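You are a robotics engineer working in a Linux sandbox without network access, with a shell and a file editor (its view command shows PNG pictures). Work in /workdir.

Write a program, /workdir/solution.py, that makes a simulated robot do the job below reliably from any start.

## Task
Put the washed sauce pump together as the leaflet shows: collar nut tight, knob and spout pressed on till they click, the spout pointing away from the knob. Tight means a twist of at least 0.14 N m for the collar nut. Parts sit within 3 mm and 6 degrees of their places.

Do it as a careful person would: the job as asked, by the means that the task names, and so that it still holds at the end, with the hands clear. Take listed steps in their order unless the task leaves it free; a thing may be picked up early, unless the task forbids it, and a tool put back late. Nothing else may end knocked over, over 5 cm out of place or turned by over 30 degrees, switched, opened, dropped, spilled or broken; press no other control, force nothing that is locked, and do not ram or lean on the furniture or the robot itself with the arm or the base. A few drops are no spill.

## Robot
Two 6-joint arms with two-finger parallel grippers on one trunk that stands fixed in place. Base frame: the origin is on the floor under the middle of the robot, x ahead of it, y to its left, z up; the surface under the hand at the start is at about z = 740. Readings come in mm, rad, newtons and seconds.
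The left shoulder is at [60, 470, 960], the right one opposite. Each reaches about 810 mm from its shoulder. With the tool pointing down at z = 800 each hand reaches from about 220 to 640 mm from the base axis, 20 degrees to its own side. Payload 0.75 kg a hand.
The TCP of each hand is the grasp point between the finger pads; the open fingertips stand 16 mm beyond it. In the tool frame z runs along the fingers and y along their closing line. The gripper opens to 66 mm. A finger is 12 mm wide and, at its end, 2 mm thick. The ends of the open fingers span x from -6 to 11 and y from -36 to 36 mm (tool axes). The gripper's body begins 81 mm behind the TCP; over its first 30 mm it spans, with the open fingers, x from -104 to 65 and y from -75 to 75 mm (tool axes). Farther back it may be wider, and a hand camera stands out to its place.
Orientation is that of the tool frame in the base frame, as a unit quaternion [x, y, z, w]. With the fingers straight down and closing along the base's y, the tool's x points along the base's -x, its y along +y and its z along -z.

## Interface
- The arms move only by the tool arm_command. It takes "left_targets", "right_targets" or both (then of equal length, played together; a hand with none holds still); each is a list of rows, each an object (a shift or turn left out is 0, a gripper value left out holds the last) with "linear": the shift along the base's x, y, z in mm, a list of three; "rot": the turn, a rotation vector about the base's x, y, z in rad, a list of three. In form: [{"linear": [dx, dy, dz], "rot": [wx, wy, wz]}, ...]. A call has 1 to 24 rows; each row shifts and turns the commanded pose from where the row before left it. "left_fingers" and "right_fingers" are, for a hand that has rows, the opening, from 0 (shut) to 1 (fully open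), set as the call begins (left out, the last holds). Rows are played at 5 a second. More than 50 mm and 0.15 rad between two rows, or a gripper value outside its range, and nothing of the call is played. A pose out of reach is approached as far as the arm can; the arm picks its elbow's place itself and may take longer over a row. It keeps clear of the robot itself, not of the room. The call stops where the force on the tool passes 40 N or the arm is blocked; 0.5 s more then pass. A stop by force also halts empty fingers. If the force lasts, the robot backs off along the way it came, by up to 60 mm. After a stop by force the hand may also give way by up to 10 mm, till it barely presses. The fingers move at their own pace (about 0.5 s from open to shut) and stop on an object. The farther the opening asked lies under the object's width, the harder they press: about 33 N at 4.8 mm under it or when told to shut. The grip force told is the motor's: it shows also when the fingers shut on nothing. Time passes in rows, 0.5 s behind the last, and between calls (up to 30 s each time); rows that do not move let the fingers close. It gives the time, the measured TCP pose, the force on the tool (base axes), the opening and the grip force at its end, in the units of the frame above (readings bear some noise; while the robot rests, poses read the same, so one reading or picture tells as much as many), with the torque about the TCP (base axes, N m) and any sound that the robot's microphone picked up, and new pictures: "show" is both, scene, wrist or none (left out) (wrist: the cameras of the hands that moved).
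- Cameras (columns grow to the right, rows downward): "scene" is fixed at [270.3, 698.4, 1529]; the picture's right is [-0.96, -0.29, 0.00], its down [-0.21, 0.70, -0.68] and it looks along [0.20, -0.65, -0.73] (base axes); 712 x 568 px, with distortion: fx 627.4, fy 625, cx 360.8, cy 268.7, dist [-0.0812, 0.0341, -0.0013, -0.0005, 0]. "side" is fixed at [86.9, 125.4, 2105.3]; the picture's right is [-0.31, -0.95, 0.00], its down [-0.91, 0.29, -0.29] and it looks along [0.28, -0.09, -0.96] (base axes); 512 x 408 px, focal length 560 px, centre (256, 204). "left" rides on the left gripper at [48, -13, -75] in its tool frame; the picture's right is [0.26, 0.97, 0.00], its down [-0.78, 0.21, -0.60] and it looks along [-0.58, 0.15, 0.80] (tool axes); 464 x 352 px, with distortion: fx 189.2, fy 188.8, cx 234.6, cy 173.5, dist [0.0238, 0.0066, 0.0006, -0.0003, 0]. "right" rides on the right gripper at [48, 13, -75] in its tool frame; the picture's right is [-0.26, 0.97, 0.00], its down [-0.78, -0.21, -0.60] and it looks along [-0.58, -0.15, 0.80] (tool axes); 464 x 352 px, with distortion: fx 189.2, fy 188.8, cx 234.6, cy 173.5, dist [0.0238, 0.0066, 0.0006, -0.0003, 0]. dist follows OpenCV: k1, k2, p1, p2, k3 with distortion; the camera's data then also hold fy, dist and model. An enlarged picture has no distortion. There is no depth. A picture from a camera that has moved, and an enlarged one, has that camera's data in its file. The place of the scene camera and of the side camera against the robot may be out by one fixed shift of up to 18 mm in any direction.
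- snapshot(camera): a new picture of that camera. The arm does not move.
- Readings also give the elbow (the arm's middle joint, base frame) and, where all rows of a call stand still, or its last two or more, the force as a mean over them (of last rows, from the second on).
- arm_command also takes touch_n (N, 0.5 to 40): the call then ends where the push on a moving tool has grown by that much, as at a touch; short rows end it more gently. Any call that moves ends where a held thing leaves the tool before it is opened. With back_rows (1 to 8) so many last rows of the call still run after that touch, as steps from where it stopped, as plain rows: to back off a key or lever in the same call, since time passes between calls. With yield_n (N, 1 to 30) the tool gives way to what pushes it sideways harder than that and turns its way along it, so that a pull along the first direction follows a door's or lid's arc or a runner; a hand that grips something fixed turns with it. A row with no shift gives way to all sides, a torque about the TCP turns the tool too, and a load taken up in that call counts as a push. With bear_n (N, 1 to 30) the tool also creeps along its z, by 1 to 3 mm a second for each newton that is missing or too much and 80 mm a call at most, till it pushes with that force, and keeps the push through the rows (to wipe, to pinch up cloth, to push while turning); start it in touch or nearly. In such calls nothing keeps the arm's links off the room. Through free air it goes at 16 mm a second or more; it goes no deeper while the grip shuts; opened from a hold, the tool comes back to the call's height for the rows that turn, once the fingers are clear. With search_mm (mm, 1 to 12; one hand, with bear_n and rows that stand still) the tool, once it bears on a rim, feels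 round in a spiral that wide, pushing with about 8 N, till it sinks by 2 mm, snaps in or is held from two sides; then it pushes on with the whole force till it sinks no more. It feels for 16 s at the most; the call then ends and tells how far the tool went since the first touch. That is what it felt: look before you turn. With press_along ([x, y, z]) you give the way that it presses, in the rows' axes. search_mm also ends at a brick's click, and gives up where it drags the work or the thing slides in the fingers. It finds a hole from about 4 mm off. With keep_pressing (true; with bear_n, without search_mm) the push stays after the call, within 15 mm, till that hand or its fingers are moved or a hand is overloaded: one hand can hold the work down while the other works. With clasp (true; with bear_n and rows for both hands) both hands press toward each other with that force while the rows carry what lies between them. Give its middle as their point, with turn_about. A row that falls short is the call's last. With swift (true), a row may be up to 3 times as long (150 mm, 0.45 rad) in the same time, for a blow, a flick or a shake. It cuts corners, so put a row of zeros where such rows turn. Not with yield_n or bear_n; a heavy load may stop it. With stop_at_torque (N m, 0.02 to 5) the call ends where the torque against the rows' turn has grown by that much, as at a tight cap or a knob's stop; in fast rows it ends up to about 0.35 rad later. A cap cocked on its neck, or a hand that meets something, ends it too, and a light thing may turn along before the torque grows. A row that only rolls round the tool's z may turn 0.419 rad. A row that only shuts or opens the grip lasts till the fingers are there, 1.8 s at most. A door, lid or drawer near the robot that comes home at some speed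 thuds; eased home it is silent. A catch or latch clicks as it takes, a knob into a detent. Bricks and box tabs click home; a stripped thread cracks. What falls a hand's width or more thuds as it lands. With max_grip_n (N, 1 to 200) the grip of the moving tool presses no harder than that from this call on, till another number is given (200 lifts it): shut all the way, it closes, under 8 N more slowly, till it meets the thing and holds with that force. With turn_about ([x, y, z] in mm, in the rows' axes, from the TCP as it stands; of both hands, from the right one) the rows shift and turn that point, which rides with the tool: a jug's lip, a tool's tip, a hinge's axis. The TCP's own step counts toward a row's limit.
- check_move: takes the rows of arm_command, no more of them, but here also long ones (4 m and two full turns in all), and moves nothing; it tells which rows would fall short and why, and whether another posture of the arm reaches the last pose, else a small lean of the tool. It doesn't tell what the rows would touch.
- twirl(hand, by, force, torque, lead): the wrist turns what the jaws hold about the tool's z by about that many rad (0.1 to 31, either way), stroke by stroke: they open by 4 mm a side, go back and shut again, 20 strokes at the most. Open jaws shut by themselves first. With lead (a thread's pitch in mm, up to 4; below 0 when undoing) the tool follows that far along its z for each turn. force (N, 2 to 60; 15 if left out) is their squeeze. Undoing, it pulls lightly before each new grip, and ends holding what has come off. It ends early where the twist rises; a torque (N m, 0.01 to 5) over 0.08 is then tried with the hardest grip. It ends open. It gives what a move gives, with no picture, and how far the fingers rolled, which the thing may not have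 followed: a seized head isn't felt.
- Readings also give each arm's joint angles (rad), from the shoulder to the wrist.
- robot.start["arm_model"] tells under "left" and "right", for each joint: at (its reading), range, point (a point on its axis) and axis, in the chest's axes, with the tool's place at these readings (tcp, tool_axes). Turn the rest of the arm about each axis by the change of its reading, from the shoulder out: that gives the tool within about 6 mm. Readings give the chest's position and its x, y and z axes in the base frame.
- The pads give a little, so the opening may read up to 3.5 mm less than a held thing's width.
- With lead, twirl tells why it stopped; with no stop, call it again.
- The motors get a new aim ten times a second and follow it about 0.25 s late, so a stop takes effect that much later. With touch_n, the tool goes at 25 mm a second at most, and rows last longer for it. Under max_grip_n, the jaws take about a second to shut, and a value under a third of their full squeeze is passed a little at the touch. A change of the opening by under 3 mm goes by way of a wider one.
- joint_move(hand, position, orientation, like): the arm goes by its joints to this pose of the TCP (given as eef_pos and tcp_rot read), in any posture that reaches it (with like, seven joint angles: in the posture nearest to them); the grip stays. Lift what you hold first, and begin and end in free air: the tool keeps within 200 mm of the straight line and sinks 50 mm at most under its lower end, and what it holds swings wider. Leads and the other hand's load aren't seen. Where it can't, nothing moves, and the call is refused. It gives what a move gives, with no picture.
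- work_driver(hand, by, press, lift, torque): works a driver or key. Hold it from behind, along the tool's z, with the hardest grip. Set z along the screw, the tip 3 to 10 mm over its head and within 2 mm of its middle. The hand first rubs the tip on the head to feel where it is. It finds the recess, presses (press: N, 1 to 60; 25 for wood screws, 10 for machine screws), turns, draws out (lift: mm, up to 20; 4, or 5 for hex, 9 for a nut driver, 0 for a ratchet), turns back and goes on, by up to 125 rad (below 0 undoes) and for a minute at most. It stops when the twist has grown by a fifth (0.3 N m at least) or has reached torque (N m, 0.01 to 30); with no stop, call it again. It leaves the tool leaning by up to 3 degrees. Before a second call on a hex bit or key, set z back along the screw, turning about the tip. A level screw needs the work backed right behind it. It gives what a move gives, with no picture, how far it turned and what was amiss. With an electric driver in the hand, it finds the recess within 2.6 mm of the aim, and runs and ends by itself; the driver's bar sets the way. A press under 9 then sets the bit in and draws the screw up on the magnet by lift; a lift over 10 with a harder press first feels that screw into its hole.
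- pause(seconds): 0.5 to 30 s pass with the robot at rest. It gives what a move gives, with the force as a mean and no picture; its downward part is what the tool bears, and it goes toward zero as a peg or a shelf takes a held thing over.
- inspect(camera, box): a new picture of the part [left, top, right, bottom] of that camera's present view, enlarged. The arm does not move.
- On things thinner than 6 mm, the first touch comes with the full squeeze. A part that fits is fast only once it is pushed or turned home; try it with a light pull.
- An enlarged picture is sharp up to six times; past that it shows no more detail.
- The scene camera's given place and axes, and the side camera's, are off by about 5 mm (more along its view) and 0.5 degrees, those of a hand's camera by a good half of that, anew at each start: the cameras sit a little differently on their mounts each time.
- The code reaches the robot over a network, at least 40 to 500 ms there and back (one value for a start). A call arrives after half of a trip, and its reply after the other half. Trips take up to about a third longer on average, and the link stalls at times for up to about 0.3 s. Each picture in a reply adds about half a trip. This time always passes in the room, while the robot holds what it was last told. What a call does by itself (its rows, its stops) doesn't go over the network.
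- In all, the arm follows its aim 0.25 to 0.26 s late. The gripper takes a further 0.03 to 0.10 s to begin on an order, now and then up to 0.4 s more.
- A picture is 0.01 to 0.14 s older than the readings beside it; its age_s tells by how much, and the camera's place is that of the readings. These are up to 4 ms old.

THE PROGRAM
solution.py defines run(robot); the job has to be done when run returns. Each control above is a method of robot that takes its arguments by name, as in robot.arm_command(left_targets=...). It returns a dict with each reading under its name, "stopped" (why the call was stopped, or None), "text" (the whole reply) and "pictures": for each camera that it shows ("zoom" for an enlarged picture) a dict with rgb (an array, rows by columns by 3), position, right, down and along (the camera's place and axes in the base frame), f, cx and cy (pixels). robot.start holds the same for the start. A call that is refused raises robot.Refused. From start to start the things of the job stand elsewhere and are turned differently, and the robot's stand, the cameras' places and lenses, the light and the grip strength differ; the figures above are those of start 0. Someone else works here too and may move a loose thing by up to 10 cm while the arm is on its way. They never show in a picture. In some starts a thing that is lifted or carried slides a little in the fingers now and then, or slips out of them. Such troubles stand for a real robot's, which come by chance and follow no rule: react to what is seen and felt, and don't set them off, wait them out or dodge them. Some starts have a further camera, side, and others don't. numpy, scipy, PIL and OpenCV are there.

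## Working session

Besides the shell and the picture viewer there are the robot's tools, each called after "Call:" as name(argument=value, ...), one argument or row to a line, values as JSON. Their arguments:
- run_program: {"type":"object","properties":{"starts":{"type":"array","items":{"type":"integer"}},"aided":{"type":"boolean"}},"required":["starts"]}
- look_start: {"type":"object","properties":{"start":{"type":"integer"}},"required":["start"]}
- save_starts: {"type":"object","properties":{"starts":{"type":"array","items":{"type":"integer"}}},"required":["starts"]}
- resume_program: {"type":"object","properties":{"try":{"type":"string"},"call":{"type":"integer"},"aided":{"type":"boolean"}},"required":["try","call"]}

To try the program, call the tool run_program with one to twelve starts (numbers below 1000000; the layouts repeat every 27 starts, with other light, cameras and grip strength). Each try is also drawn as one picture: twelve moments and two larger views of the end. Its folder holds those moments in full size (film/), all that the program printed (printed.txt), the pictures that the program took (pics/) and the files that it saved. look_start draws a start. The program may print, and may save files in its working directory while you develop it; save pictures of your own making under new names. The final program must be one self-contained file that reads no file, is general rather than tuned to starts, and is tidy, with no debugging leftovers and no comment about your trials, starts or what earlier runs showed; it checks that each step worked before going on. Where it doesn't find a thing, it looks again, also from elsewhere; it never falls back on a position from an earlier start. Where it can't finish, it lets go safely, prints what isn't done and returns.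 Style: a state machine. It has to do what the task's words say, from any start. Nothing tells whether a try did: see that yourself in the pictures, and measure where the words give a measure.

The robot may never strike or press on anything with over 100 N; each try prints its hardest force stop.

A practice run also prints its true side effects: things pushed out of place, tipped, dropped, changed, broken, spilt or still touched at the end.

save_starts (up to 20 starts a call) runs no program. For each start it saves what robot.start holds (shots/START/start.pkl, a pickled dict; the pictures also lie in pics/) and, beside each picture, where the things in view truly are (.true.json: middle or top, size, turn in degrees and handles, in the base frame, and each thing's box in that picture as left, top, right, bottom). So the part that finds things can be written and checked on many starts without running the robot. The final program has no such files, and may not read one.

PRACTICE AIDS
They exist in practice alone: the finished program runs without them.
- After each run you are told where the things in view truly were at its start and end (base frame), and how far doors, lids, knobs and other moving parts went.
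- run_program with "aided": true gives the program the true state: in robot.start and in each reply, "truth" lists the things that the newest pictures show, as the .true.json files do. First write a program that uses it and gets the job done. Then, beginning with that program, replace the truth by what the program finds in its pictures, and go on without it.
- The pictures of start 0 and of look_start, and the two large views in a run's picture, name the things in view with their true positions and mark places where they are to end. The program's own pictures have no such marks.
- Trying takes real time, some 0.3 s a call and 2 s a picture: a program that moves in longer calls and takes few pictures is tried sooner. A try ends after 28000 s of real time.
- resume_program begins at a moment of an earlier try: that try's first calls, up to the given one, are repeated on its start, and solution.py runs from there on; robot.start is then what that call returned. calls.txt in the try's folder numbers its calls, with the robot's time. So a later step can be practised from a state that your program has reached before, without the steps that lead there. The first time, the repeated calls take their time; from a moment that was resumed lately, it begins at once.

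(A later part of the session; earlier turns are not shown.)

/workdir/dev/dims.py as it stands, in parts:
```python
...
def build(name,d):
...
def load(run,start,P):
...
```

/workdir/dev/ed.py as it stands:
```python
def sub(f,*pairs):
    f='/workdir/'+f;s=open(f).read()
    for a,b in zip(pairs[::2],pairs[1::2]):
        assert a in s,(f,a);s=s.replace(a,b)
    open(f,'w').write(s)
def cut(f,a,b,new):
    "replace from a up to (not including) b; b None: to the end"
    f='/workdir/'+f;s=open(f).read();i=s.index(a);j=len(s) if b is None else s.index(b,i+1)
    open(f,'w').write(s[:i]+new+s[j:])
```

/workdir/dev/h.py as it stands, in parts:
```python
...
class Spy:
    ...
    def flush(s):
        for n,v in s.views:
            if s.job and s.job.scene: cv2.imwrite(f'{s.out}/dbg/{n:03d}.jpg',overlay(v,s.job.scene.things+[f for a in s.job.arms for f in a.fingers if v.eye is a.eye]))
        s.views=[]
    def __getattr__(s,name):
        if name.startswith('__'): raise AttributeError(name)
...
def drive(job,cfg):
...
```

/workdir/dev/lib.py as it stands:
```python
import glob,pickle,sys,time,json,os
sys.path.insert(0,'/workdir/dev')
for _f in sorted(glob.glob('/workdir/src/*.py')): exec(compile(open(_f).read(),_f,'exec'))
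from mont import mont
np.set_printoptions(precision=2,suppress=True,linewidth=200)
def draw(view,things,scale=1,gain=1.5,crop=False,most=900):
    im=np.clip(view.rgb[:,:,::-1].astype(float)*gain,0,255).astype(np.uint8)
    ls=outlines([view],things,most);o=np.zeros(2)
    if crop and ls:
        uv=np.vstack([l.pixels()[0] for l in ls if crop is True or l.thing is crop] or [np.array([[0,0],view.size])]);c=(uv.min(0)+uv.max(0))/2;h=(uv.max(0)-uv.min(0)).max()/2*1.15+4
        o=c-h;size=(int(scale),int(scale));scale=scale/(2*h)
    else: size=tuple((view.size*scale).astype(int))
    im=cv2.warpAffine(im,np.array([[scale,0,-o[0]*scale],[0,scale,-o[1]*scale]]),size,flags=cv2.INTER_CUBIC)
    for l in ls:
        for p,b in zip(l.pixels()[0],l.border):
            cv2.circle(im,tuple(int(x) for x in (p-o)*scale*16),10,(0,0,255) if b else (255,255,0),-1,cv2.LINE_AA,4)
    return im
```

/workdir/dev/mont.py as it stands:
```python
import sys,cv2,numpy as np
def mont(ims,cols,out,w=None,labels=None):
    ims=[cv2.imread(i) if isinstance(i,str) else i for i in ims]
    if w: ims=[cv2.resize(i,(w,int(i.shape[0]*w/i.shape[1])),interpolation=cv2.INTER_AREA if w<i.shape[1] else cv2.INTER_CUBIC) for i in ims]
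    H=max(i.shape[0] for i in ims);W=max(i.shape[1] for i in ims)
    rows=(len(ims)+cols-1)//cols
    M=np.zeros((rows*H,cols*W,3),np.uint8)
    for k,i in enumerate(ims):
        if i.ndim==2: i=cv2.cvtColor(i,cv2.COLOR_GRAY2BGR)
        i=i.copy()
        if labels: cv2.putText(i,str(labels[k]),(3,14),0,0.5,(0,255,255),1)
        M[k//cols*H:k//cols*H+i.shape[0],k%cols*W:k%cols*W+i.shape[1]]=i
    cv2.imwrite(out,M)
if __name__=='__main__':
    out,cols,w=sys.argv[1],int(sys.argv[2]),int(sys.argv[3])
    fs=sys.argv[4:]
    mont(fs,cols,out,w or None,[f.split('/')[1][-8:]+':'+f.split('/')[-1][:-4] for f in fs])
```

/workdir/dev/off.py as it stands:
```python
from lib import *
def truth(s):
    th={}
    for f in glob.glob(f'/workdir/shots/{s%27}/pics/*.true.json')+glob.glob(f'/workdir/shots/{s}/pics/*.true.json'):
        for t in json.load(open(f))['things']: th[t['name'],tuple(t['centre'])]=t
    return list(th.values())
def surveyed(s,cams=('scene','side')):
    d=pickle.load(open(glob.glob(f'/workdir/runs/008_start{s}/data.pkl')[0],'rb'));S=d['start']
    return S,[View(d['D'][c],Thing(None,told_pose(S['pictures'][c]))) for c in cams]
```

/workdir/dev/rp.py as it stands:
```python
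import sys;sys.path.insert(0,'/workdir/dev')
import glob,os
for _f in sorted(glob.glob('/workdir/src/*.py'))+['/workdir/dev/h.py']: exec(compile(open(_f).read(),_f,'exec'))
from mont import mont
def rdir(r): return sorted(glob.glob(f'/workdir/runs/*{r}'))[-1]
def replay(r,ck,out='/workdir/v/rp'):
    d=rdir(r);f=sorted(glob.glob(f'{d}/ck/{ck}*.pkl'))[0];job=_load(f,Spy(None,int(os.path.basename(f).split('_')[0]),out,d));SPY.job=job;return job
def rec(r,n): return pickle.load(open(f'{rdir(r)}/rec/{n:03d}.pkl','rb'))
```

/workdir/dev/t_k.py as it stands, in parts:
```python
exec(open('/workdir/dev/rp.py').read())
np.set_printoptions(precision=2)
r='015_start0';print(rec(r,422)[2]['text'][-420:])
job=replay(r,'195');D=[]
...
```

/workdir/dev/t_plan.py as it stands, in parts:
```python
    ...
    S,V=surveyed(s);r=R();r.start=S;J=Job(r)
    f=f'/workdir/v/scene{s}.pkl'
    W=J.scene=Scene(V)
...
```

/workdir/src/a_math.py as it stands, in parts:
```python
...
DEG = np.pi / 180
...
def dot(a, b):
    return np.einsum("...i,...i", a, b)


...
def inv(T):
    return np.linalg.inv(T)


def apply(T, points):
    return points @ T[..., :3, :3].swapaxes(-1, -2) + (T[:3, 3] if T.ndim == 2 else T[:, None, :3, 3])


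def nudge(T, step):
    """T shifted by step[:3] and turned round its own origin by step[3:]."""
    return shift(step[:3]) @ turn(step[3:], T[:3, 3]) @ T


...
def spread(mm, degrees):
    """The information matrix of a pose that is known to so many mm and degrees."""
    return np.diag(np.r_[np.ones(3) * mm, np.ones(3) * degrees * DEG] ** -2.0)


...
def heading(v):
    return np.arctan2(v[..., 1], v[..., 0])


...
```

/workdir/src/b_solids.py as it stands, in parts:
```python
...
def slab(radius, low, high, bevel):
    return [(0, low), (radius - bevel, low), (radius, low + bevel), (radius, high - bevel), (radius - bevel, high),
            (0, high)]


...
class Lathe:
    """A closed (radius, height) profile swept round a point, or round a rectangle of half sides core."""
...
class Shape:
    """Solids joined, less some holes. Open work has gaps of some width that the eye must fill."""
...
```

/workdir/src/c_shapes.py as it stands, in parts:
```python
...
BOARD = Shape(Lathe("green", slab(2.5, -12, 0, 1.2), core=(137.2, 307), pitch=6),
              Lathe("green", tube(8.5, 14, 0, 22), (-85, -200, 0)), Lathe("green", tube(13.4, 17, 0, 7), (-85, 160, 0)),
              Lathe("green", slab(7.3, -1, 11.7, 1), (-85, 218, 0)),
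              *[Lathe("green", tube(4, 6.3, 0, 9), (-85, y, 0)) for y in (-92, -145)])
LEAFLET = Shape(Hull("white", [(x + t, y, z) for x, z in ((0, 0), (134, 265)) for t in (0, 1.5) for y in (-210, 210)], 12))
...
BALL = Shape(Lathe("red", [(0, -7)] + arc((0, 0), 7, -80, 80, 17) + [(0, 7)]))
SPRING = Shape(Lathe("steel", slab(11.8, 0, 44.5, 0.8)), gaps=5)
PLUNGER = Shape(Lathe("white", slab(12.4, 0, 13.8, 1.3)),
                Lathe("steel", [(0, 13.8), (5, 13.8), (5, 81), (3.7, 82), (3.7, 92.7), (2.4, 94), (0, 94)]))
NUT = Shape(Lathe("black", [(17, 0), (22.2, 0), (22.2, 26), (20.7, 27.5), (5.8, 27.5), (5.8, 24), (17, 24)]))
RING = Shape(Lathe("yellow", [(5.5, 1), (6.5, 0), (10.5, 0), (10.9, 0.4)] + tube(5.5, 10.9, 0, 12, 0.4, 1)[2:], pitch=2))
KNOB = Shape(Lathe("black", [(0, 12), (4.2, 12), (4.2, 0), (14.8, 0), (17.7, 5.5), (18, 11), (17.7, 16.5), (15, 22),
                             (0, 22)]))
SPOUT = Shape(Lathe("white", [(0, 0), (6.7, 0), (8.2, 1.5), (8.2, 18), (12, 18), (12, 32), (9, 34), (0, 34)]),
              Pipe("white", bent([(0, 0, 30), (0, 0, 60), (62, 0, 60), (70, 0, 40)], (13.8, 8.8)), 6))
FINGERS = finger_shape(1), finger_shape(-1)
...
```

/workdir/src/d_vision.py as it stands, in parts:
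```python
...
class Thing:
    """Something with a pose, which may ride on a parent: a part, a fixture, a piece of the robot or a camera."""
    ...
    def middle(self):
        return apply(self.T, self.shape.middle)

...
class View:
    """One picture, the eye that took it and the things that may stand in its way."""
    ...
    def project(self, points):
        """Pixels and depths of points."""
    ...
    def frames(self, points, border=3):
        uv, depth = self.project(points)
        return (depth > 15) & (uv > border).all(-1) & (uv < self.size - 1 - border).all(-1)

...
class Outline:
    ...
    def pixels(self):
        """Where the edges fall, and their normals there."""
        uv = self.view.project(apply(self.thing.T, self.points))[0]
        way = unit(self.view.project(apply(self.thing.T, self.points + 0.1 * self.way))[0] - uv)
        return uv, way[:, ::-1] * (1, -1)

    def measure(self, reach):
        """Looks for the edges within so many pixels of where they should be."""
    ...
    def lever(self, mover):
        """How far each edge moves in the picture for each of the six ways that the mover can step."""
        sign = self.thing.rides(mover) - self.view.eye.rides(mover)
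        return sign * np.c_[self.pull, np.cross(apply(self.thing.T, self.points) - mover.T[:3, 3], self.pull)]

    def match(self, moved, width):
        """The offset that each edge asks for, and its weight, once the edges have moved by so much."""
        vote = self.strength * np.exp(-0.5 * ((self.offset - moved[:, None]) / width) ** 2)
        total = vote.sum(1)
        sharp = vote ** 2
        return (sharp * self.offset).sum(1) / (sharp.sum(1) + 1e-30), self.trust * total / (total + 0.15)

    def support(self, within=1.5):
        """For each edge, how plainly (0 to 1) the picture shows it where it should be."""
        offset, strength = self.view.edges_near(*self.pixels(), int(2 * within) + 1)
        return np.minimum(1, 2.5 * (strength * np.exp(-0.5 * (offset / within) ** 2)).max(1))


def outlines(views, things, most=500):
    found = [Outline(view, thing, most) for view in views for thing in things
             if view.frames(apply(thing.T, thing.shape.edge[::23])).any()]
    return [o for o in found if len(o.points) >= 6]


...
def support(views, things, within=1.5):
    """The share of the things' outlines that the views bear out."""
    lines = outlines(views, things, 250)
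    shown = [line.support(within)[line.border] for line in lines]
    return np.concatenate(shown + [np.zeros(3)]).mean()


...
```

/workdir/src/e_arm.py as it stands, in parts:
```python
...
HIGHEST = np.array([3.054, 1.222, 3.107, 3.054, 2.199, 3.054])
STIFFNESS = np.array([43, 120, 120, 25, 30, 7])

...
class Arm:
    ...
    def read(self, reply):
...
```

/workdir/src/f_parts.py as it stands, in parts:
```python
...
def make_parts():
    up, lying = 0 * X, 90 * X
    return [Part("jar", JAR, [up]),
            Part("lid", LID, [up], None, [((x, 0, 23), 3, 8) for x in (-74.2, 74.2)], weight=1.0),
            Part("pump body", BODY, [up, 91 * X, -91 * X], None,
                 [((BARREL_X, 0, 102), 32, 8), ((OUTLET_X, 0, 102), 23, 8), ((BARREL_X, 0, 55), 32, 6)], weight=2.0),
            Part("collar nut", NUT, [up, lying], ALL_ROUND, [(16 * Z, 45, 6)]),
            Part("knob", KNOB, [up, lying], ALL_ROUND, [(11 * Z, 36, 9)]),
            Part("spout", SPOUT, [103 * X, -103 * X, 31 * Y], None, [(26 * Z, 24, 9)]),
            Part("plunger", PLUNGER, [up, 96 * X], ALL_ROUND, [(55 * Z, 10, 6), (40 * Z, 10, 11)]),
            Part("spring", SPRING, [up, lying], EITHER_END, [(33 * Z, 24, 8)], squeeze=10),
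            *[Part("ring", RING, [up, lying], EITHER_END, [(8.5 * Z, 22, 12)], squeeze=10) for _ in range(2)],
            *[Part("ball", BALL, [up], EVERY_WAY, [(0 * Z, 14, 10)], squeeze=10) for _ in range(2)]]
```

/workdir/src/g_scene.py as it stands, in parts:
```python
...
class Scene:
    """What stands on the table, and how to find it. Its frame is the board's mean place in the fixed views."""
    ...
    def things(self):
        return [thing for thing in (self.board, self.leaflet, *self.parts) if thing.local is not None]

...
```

View /workdir/v/a.png

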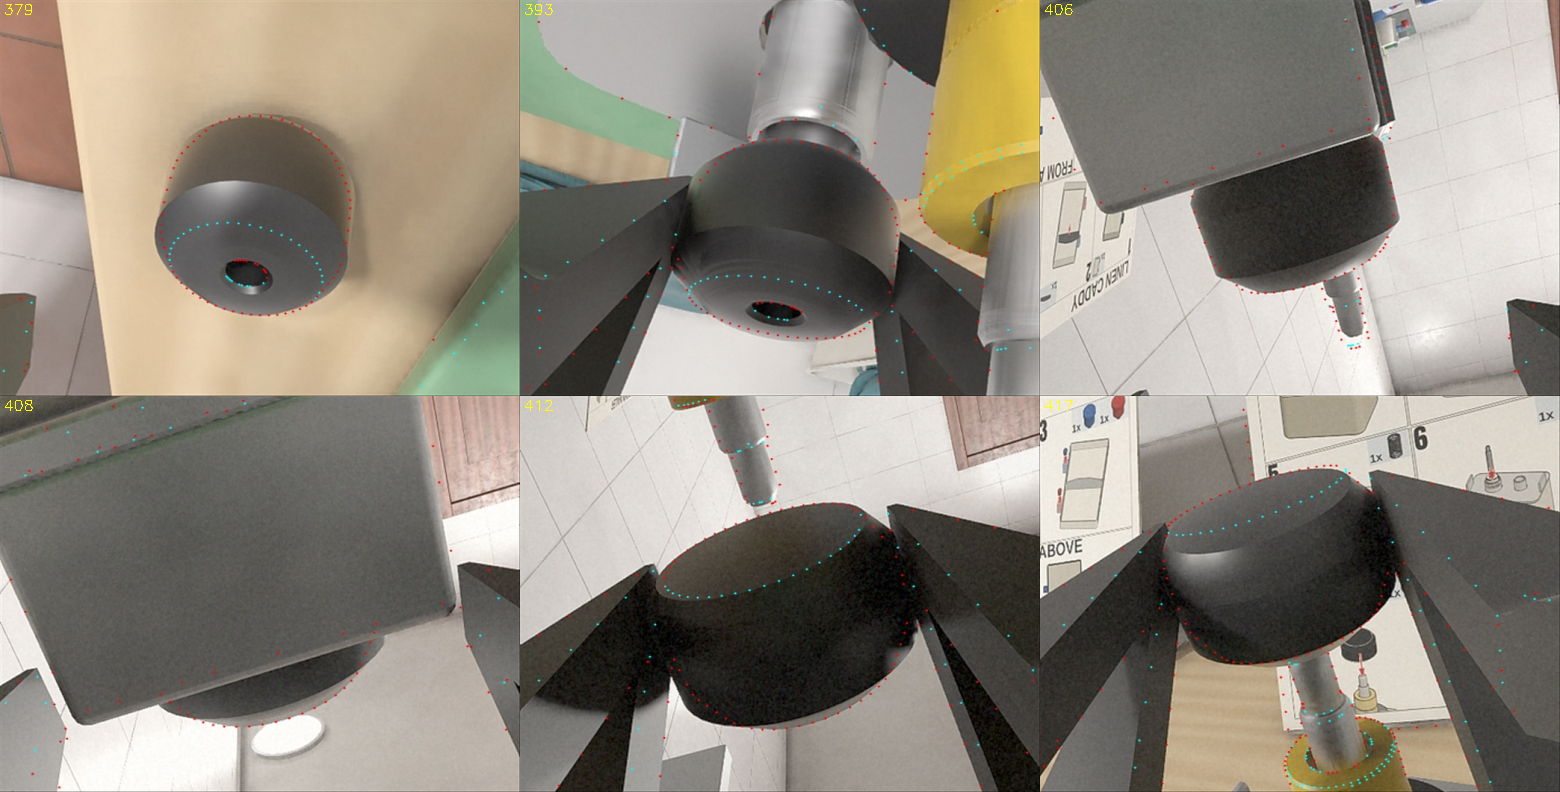

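```bash
cd /workdir && python3 - <<'E'
import sys;sys.path.insert(0,'/workdir/dev')
from ed import *
sub('dev/h.py',"""        s.views=[]
""","""            if s.job and s.job.scene: pickle.dump(dict(eye=v.eye.T,things=[(getattr(t,'name','board'),t.T,t.parent is v.eye.parent) for t in s.job.scene.things],fingers=[f.T for a in s.job.arms for f in a.fingers if v.eye is a.eye]),open(f'{s.out}/dbg/{n:03d}.pkl','wb'))
        s.views=[]
""")
E
cat >> dev/rp.py <<'E'
def snap(r,n,d=None):
    "view and things as they were believed after picture n"
    S=pickle.load(open(f'{d or rdir(r)}/dbg/{n:03d}.pkl','rb'));shapes={p.name:p for p in make_parts()} if not hasattr(snap,'s') else snap.s;snap.s=shapes
    th=[]
    for name,T,held in S['things']:
        t=copy.copy(shapes[name]) if name in shapes else Thing(BOARD if name=='board' else LEAFLET);t.local=T;t.name=name;t.held=held;th.append(t)
    F=[Thing(s,T,None,1.2) for s,T in zip(FINGERS,S['fingers'])]
    for f in F: f.name='finger'
    v=View(list(rec(r,n)[2]['pictures'].values())[0],Thing(None,S['eye']),th+F);v.n=n;v.things={t.name:t for t in th};return v
def fitdims(samples,build,p,rounds=(10,8,6,5,4,3,3,3),fixed=(),known=spread(1.5,3)):
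    "samples: (view,thing); build(dict)->Shape"
    from scipy.spatial import cKDTree
    keys=[k for k in p if k not in fixed];B=lambda p: build(types.SimpleNamespace(**p))
    for reach in rounds:
        S=B(p);E=[B(dict(p,**{k:p[k]+1e-4})).edge for k in keys];tr=[cKDTree(e) for e in E];L=[]
        for v,t in samples:
            t.shape=S;l=outlines([v],[t],500)
            if not l: continue
            l=l[0];l.measure(reach);J=[]
            for e,k in zip(E,tr):
                d,j=k.query(l.points);J.append(dot(((e[j]-l.points)*1e4*(d<.01)[:,None])@t.T[:3,:3].T,l.pull))
            l.J=np.c_[l.lever(t),np.array(J).T];l.c=np.r_[6*len(L)+np.arange(6),np.arange(-len(keys),0)];L.append(l)
        N=6*len(L)+len(keys);step=np.zeros(N)
        for w in np.geomspace(.6*reach,max(.2*reach,.8),6):
            H=np.diag(np.r_[np.tile(np.diag(known),len(L)),np.ones(len(keys))/.5**2]);g=np.zeros(N)
            for l in L:
                t,wt=l.match(l.J@step[l.c],w);W=l.J.T*(wt/max(.6,w/2)**2);H[np.ix_(l.c,l.c)]+=W@l.J;g[l.c]+=W@t
            step=np.linalg.solve(H,g)
        for l in L: l.thing.T=nudge(l.thing.T,step[l.c[:6]])
        for k,x in zip(keys,step[-len(keys):]): p[k]+=x
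    S=B(p)
    for v,t in samples: t.shape=S
    sd=np.sqrt(np.diag(inv(H)))[-len(keys):];print(' '.join(f'{k}={p[k]:.2f}'+'?'*int(s>.2) for k,s in zip(keys,sd)),np.mean([support([v],[t]) for v,t in samples]).round(2))
def crop(v,t,size=380,things=None):
    uv=v.project(apply(t.T,t.shape.touch))[0];c=(uv.min(0)+uv.max(0))/2;h=np.ptp(uv,axis=0).max()*.56;k=size/2/h
    im=cv2.warpAffine((255*(v.rgb[:,:,::-1]/255)**.5).astype('uint8'),np.c_[np.eye(2)*k,(h-c)*k],(size,size),flags=cv2.INTER_CUBIC)
    for l in outlines([v],things or [t],200):
        for p,b in zip(l.pixels()[0],l.border): cv2.circle(im,tuple(int(x) for x in (p-c+h)*k*16),14,(0,0,255) if b else (255,255,0),-1,cv2.LINE_AA,4)
    return im
E
cat > dev/t_d.py <<'E'
exec(open('/workdir/dev/rp.py').read())
r='015_start0'
if not os.path.exists('v/rp/dbg/417.pkl'): drive(replay(r,'195'),{})
V=[snap(r,int(f[-7:-4]),'v/rp') for f in sorted(glob.glob('v/rp/dbg/*.pkl'))]
def S(name,px=1.6): return [(v,v.things[name]) for v in V if v.f[0]/v.project(v.things[name].middle)[1]>px and v.frames(v.things[name].middle)]
K=[s for s in S('knob') if s[0].n not in(408,)];print([v.n for v,_ in K])
fitdims(K,lambda g:Shape(Lathe('black',[(0,12),(g.i,12),(g.i,g.c),(g.i2,0),(g.r0,0),(18,g.z1),(g.r2,g.z2),(g.r3,g.h),(0,g.h)])),dict(i=4.2,c=1,i2=5.2,r0=12,z1=4,r2=17,z2=18,r3=15,h=22),fixed=('c',))
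ims=[crop(*s) for s in K[:8]]
K=S('collar nut')[:22]
fitdims(K,lambda g:Shape(Lathe('black',[(17,0),(22.2,0),(g.r,g.h1),(g.r2,g.h),(g.i,g.h),(g.i,24),(17,24)])),dict(r=22.2,h1=26,r2=20.7,h=27.5,i=5.8))
ims+=[crop(*s) for s in K[::11]]
K=S('plunger')[:22]
fitdims(K,lambda g:Shape(Lathe("white", slab(12.4, 0, 13.8, 1.3)),Lathe("steel", [(0, 13.8), (g.r, 13.8), (g.r, g.s), (g.t, g.s2), (g.t, g.c), (g.t2, 94), (0, 94)])),dict(r=5,s=81,t=3.7,s2=82,c=92.7,t2=2.4),known=spread(.3,.5))
ims+=[crop(*s) for s in K[::11]]
mont(ims,4,'v/a.png')
E
python3 dev/t_d.py
```

```text
FAILED
[379, 381, 386, 388, 391, 393, 396, 406, 412, 415, 417]
i=3.92 i2=4.92 r0=11.90 z1=5.11 r2=17.86 z2=18.27 r3=14.82 h=21.97 0.84
r=22.35 h1=23.75 r2=20.45 h=26.37 i=5.90 0.77
r=4.99 s=81.18 t=3.80 s2=81.83 c=91.89? t2=2.44 0.73
```

View /workdir/v/a.png

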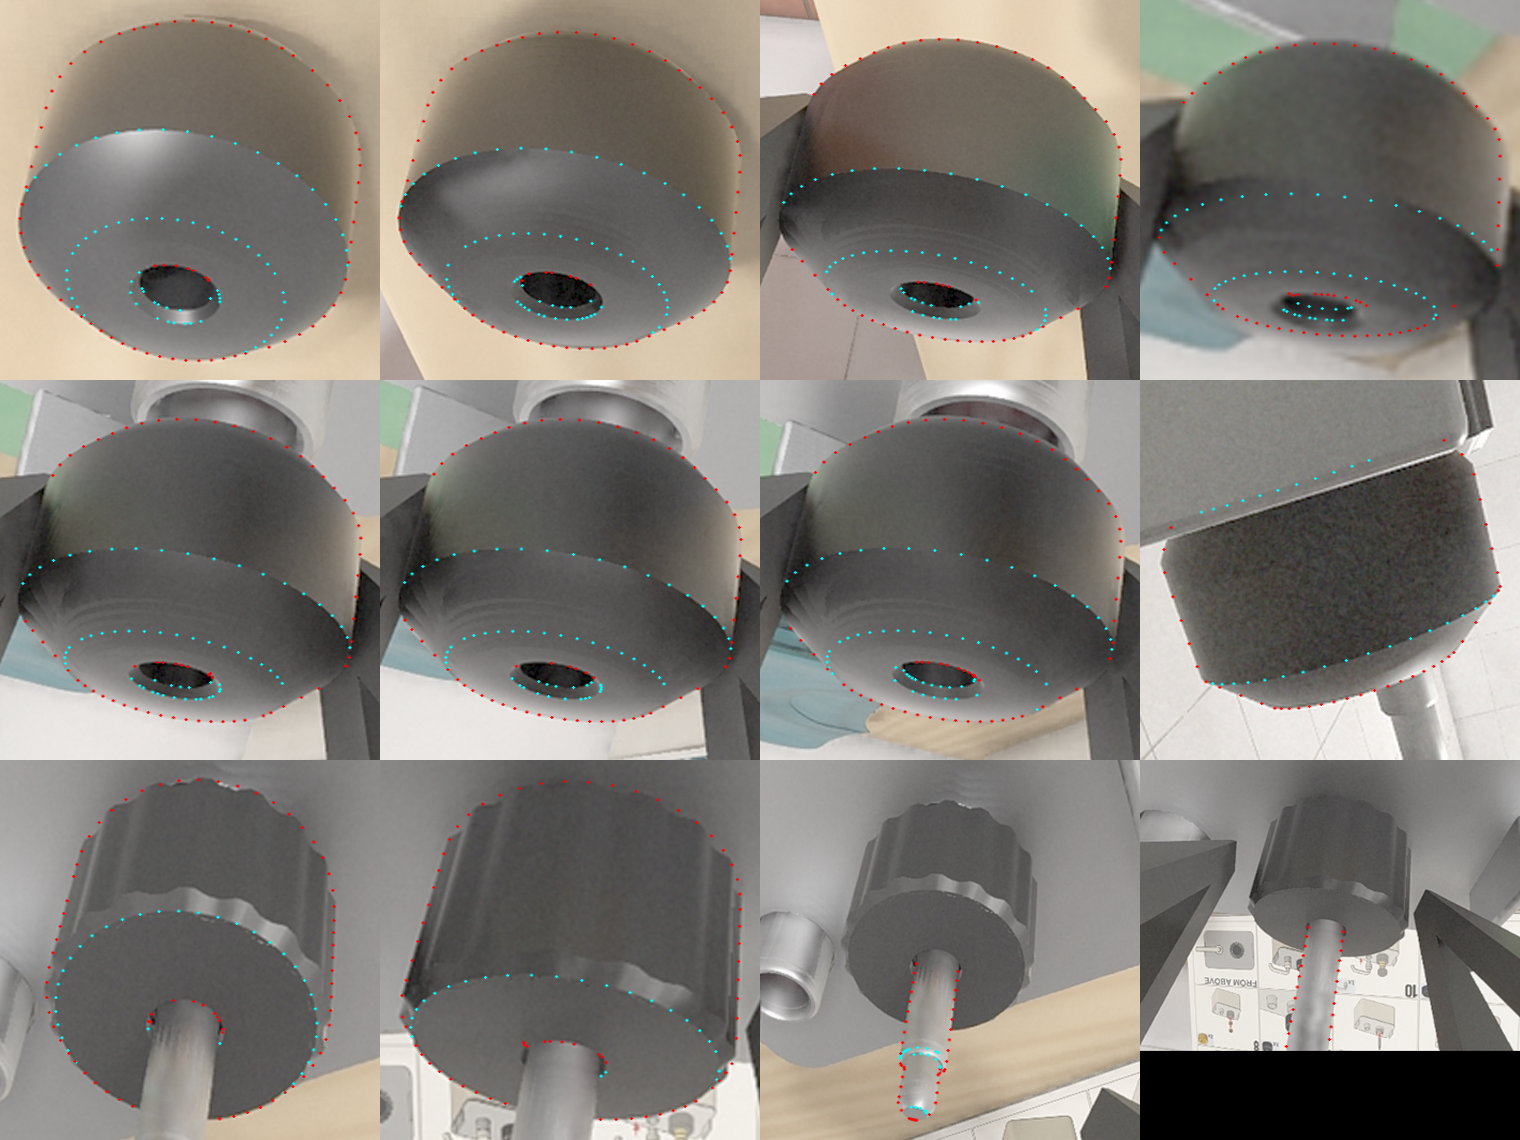

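```bash
cd /workdir && python3 - <<'E'
import sys;sys.path.insert(0,'/workdir/dev')
from ed import *
cut('src/c_shapes.py','NUT = Shape','RING = Shape','''NUT = Shape(Lathe("black", [(17, 0), (21, 0), (22.3, 1.4), (22.3, 25), (20.5, 27.8), (5.9, 27.8), (5.9, 24), (17, 24)]))
''')
cut('src/c_shapes.py','KNOB = Shape','SPOUT = Shape','''KNOB = Shape(Lathe("black", [(0, 12), (4, 12), (4, 1), (5, 0), (12, 0), (18, 5), (18, 18.2), (15, 22), (0, 22)]))
''')
sub('src/c_shapes.py','(5, 81), (3.7, 82), (3.7, 92.7)','(5, 81.2), (3.8, 82), (3.8, 92.2)')
sub('src/e_arm.py','[43, 120, 120, 25, 30, 7]','[100, 220, 220, 55, 110, 25]')
from off import *
ims=[]
for s,names in((0,['spout']),(4,['ring','spout']),(12,['plunger','spout']),(15,['pump body'])):
    S,V=surveyed(s);W=Scene(V)
    for t,T in zip([W.leaflet]+W.parts,pickle.load(open(f'v/scene{s}.pkl','rb'))): t.local=T
    for n in names:
        p=[p for p in W.parts if p.name==n][-1];print(s,n,p.middle.round(),p.T[:3,0],p.T[:3,2],'jar',W.jar.T[:2,3].round(),'leaf',W.leaflet.T[:2,3].round(),heading(W.leaflet.T[:,0])/DEG)
        for v in V:
            im=draw(v,[p,W.leaflet],1,1.2,most=150);c=v.project(p.middle)[0];ims.append(cv2.getRectSubPix(im,(240,240),tuple(map(float,c))))
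mont(ims,4,'v/a.png',360)
E
```

```text
0 spout [617.  56. 763.] [ 0.02 -1.    0.02] [-0.97 -0.02 -0.23] jar [532.  57.] leaf [772.  50.] 10.156178268645316
4 ring [641. 120. 745.] [ 1.   -0.03  0.01] [-0.01 -0.01  1.  ] jar [531.  60.] leaf [744. -34.] -7.461138024386942
4 spout [ 597. -114.  760.] [-0.76 -0.52 -0.38] [-0.38 -0.13  0.92] jar [531.  60.] leaf [744. -34.] -7.461138024386942
12 plunger [355. -41. 740.] [-0.01 -1.    0.  ] [-0.99  0.01 -0.13] jar [618.  49.] leaf [891.  24.] -2.185270207602464
12 spout [ 428. -191.  760.] [ 0.65 -0.71  0.25] [-0.65 -0.7  -0.3 ] jar [618.  49.] leaf [891.  24.] -2.185270207602464
15 pump body [ 696. -217.  759.] [-0.4   0.92  0.  ] [0.92 0.4  0.01] jar [ 530. -142.] leaf [ 768. -264.] -13.747789706486802
```

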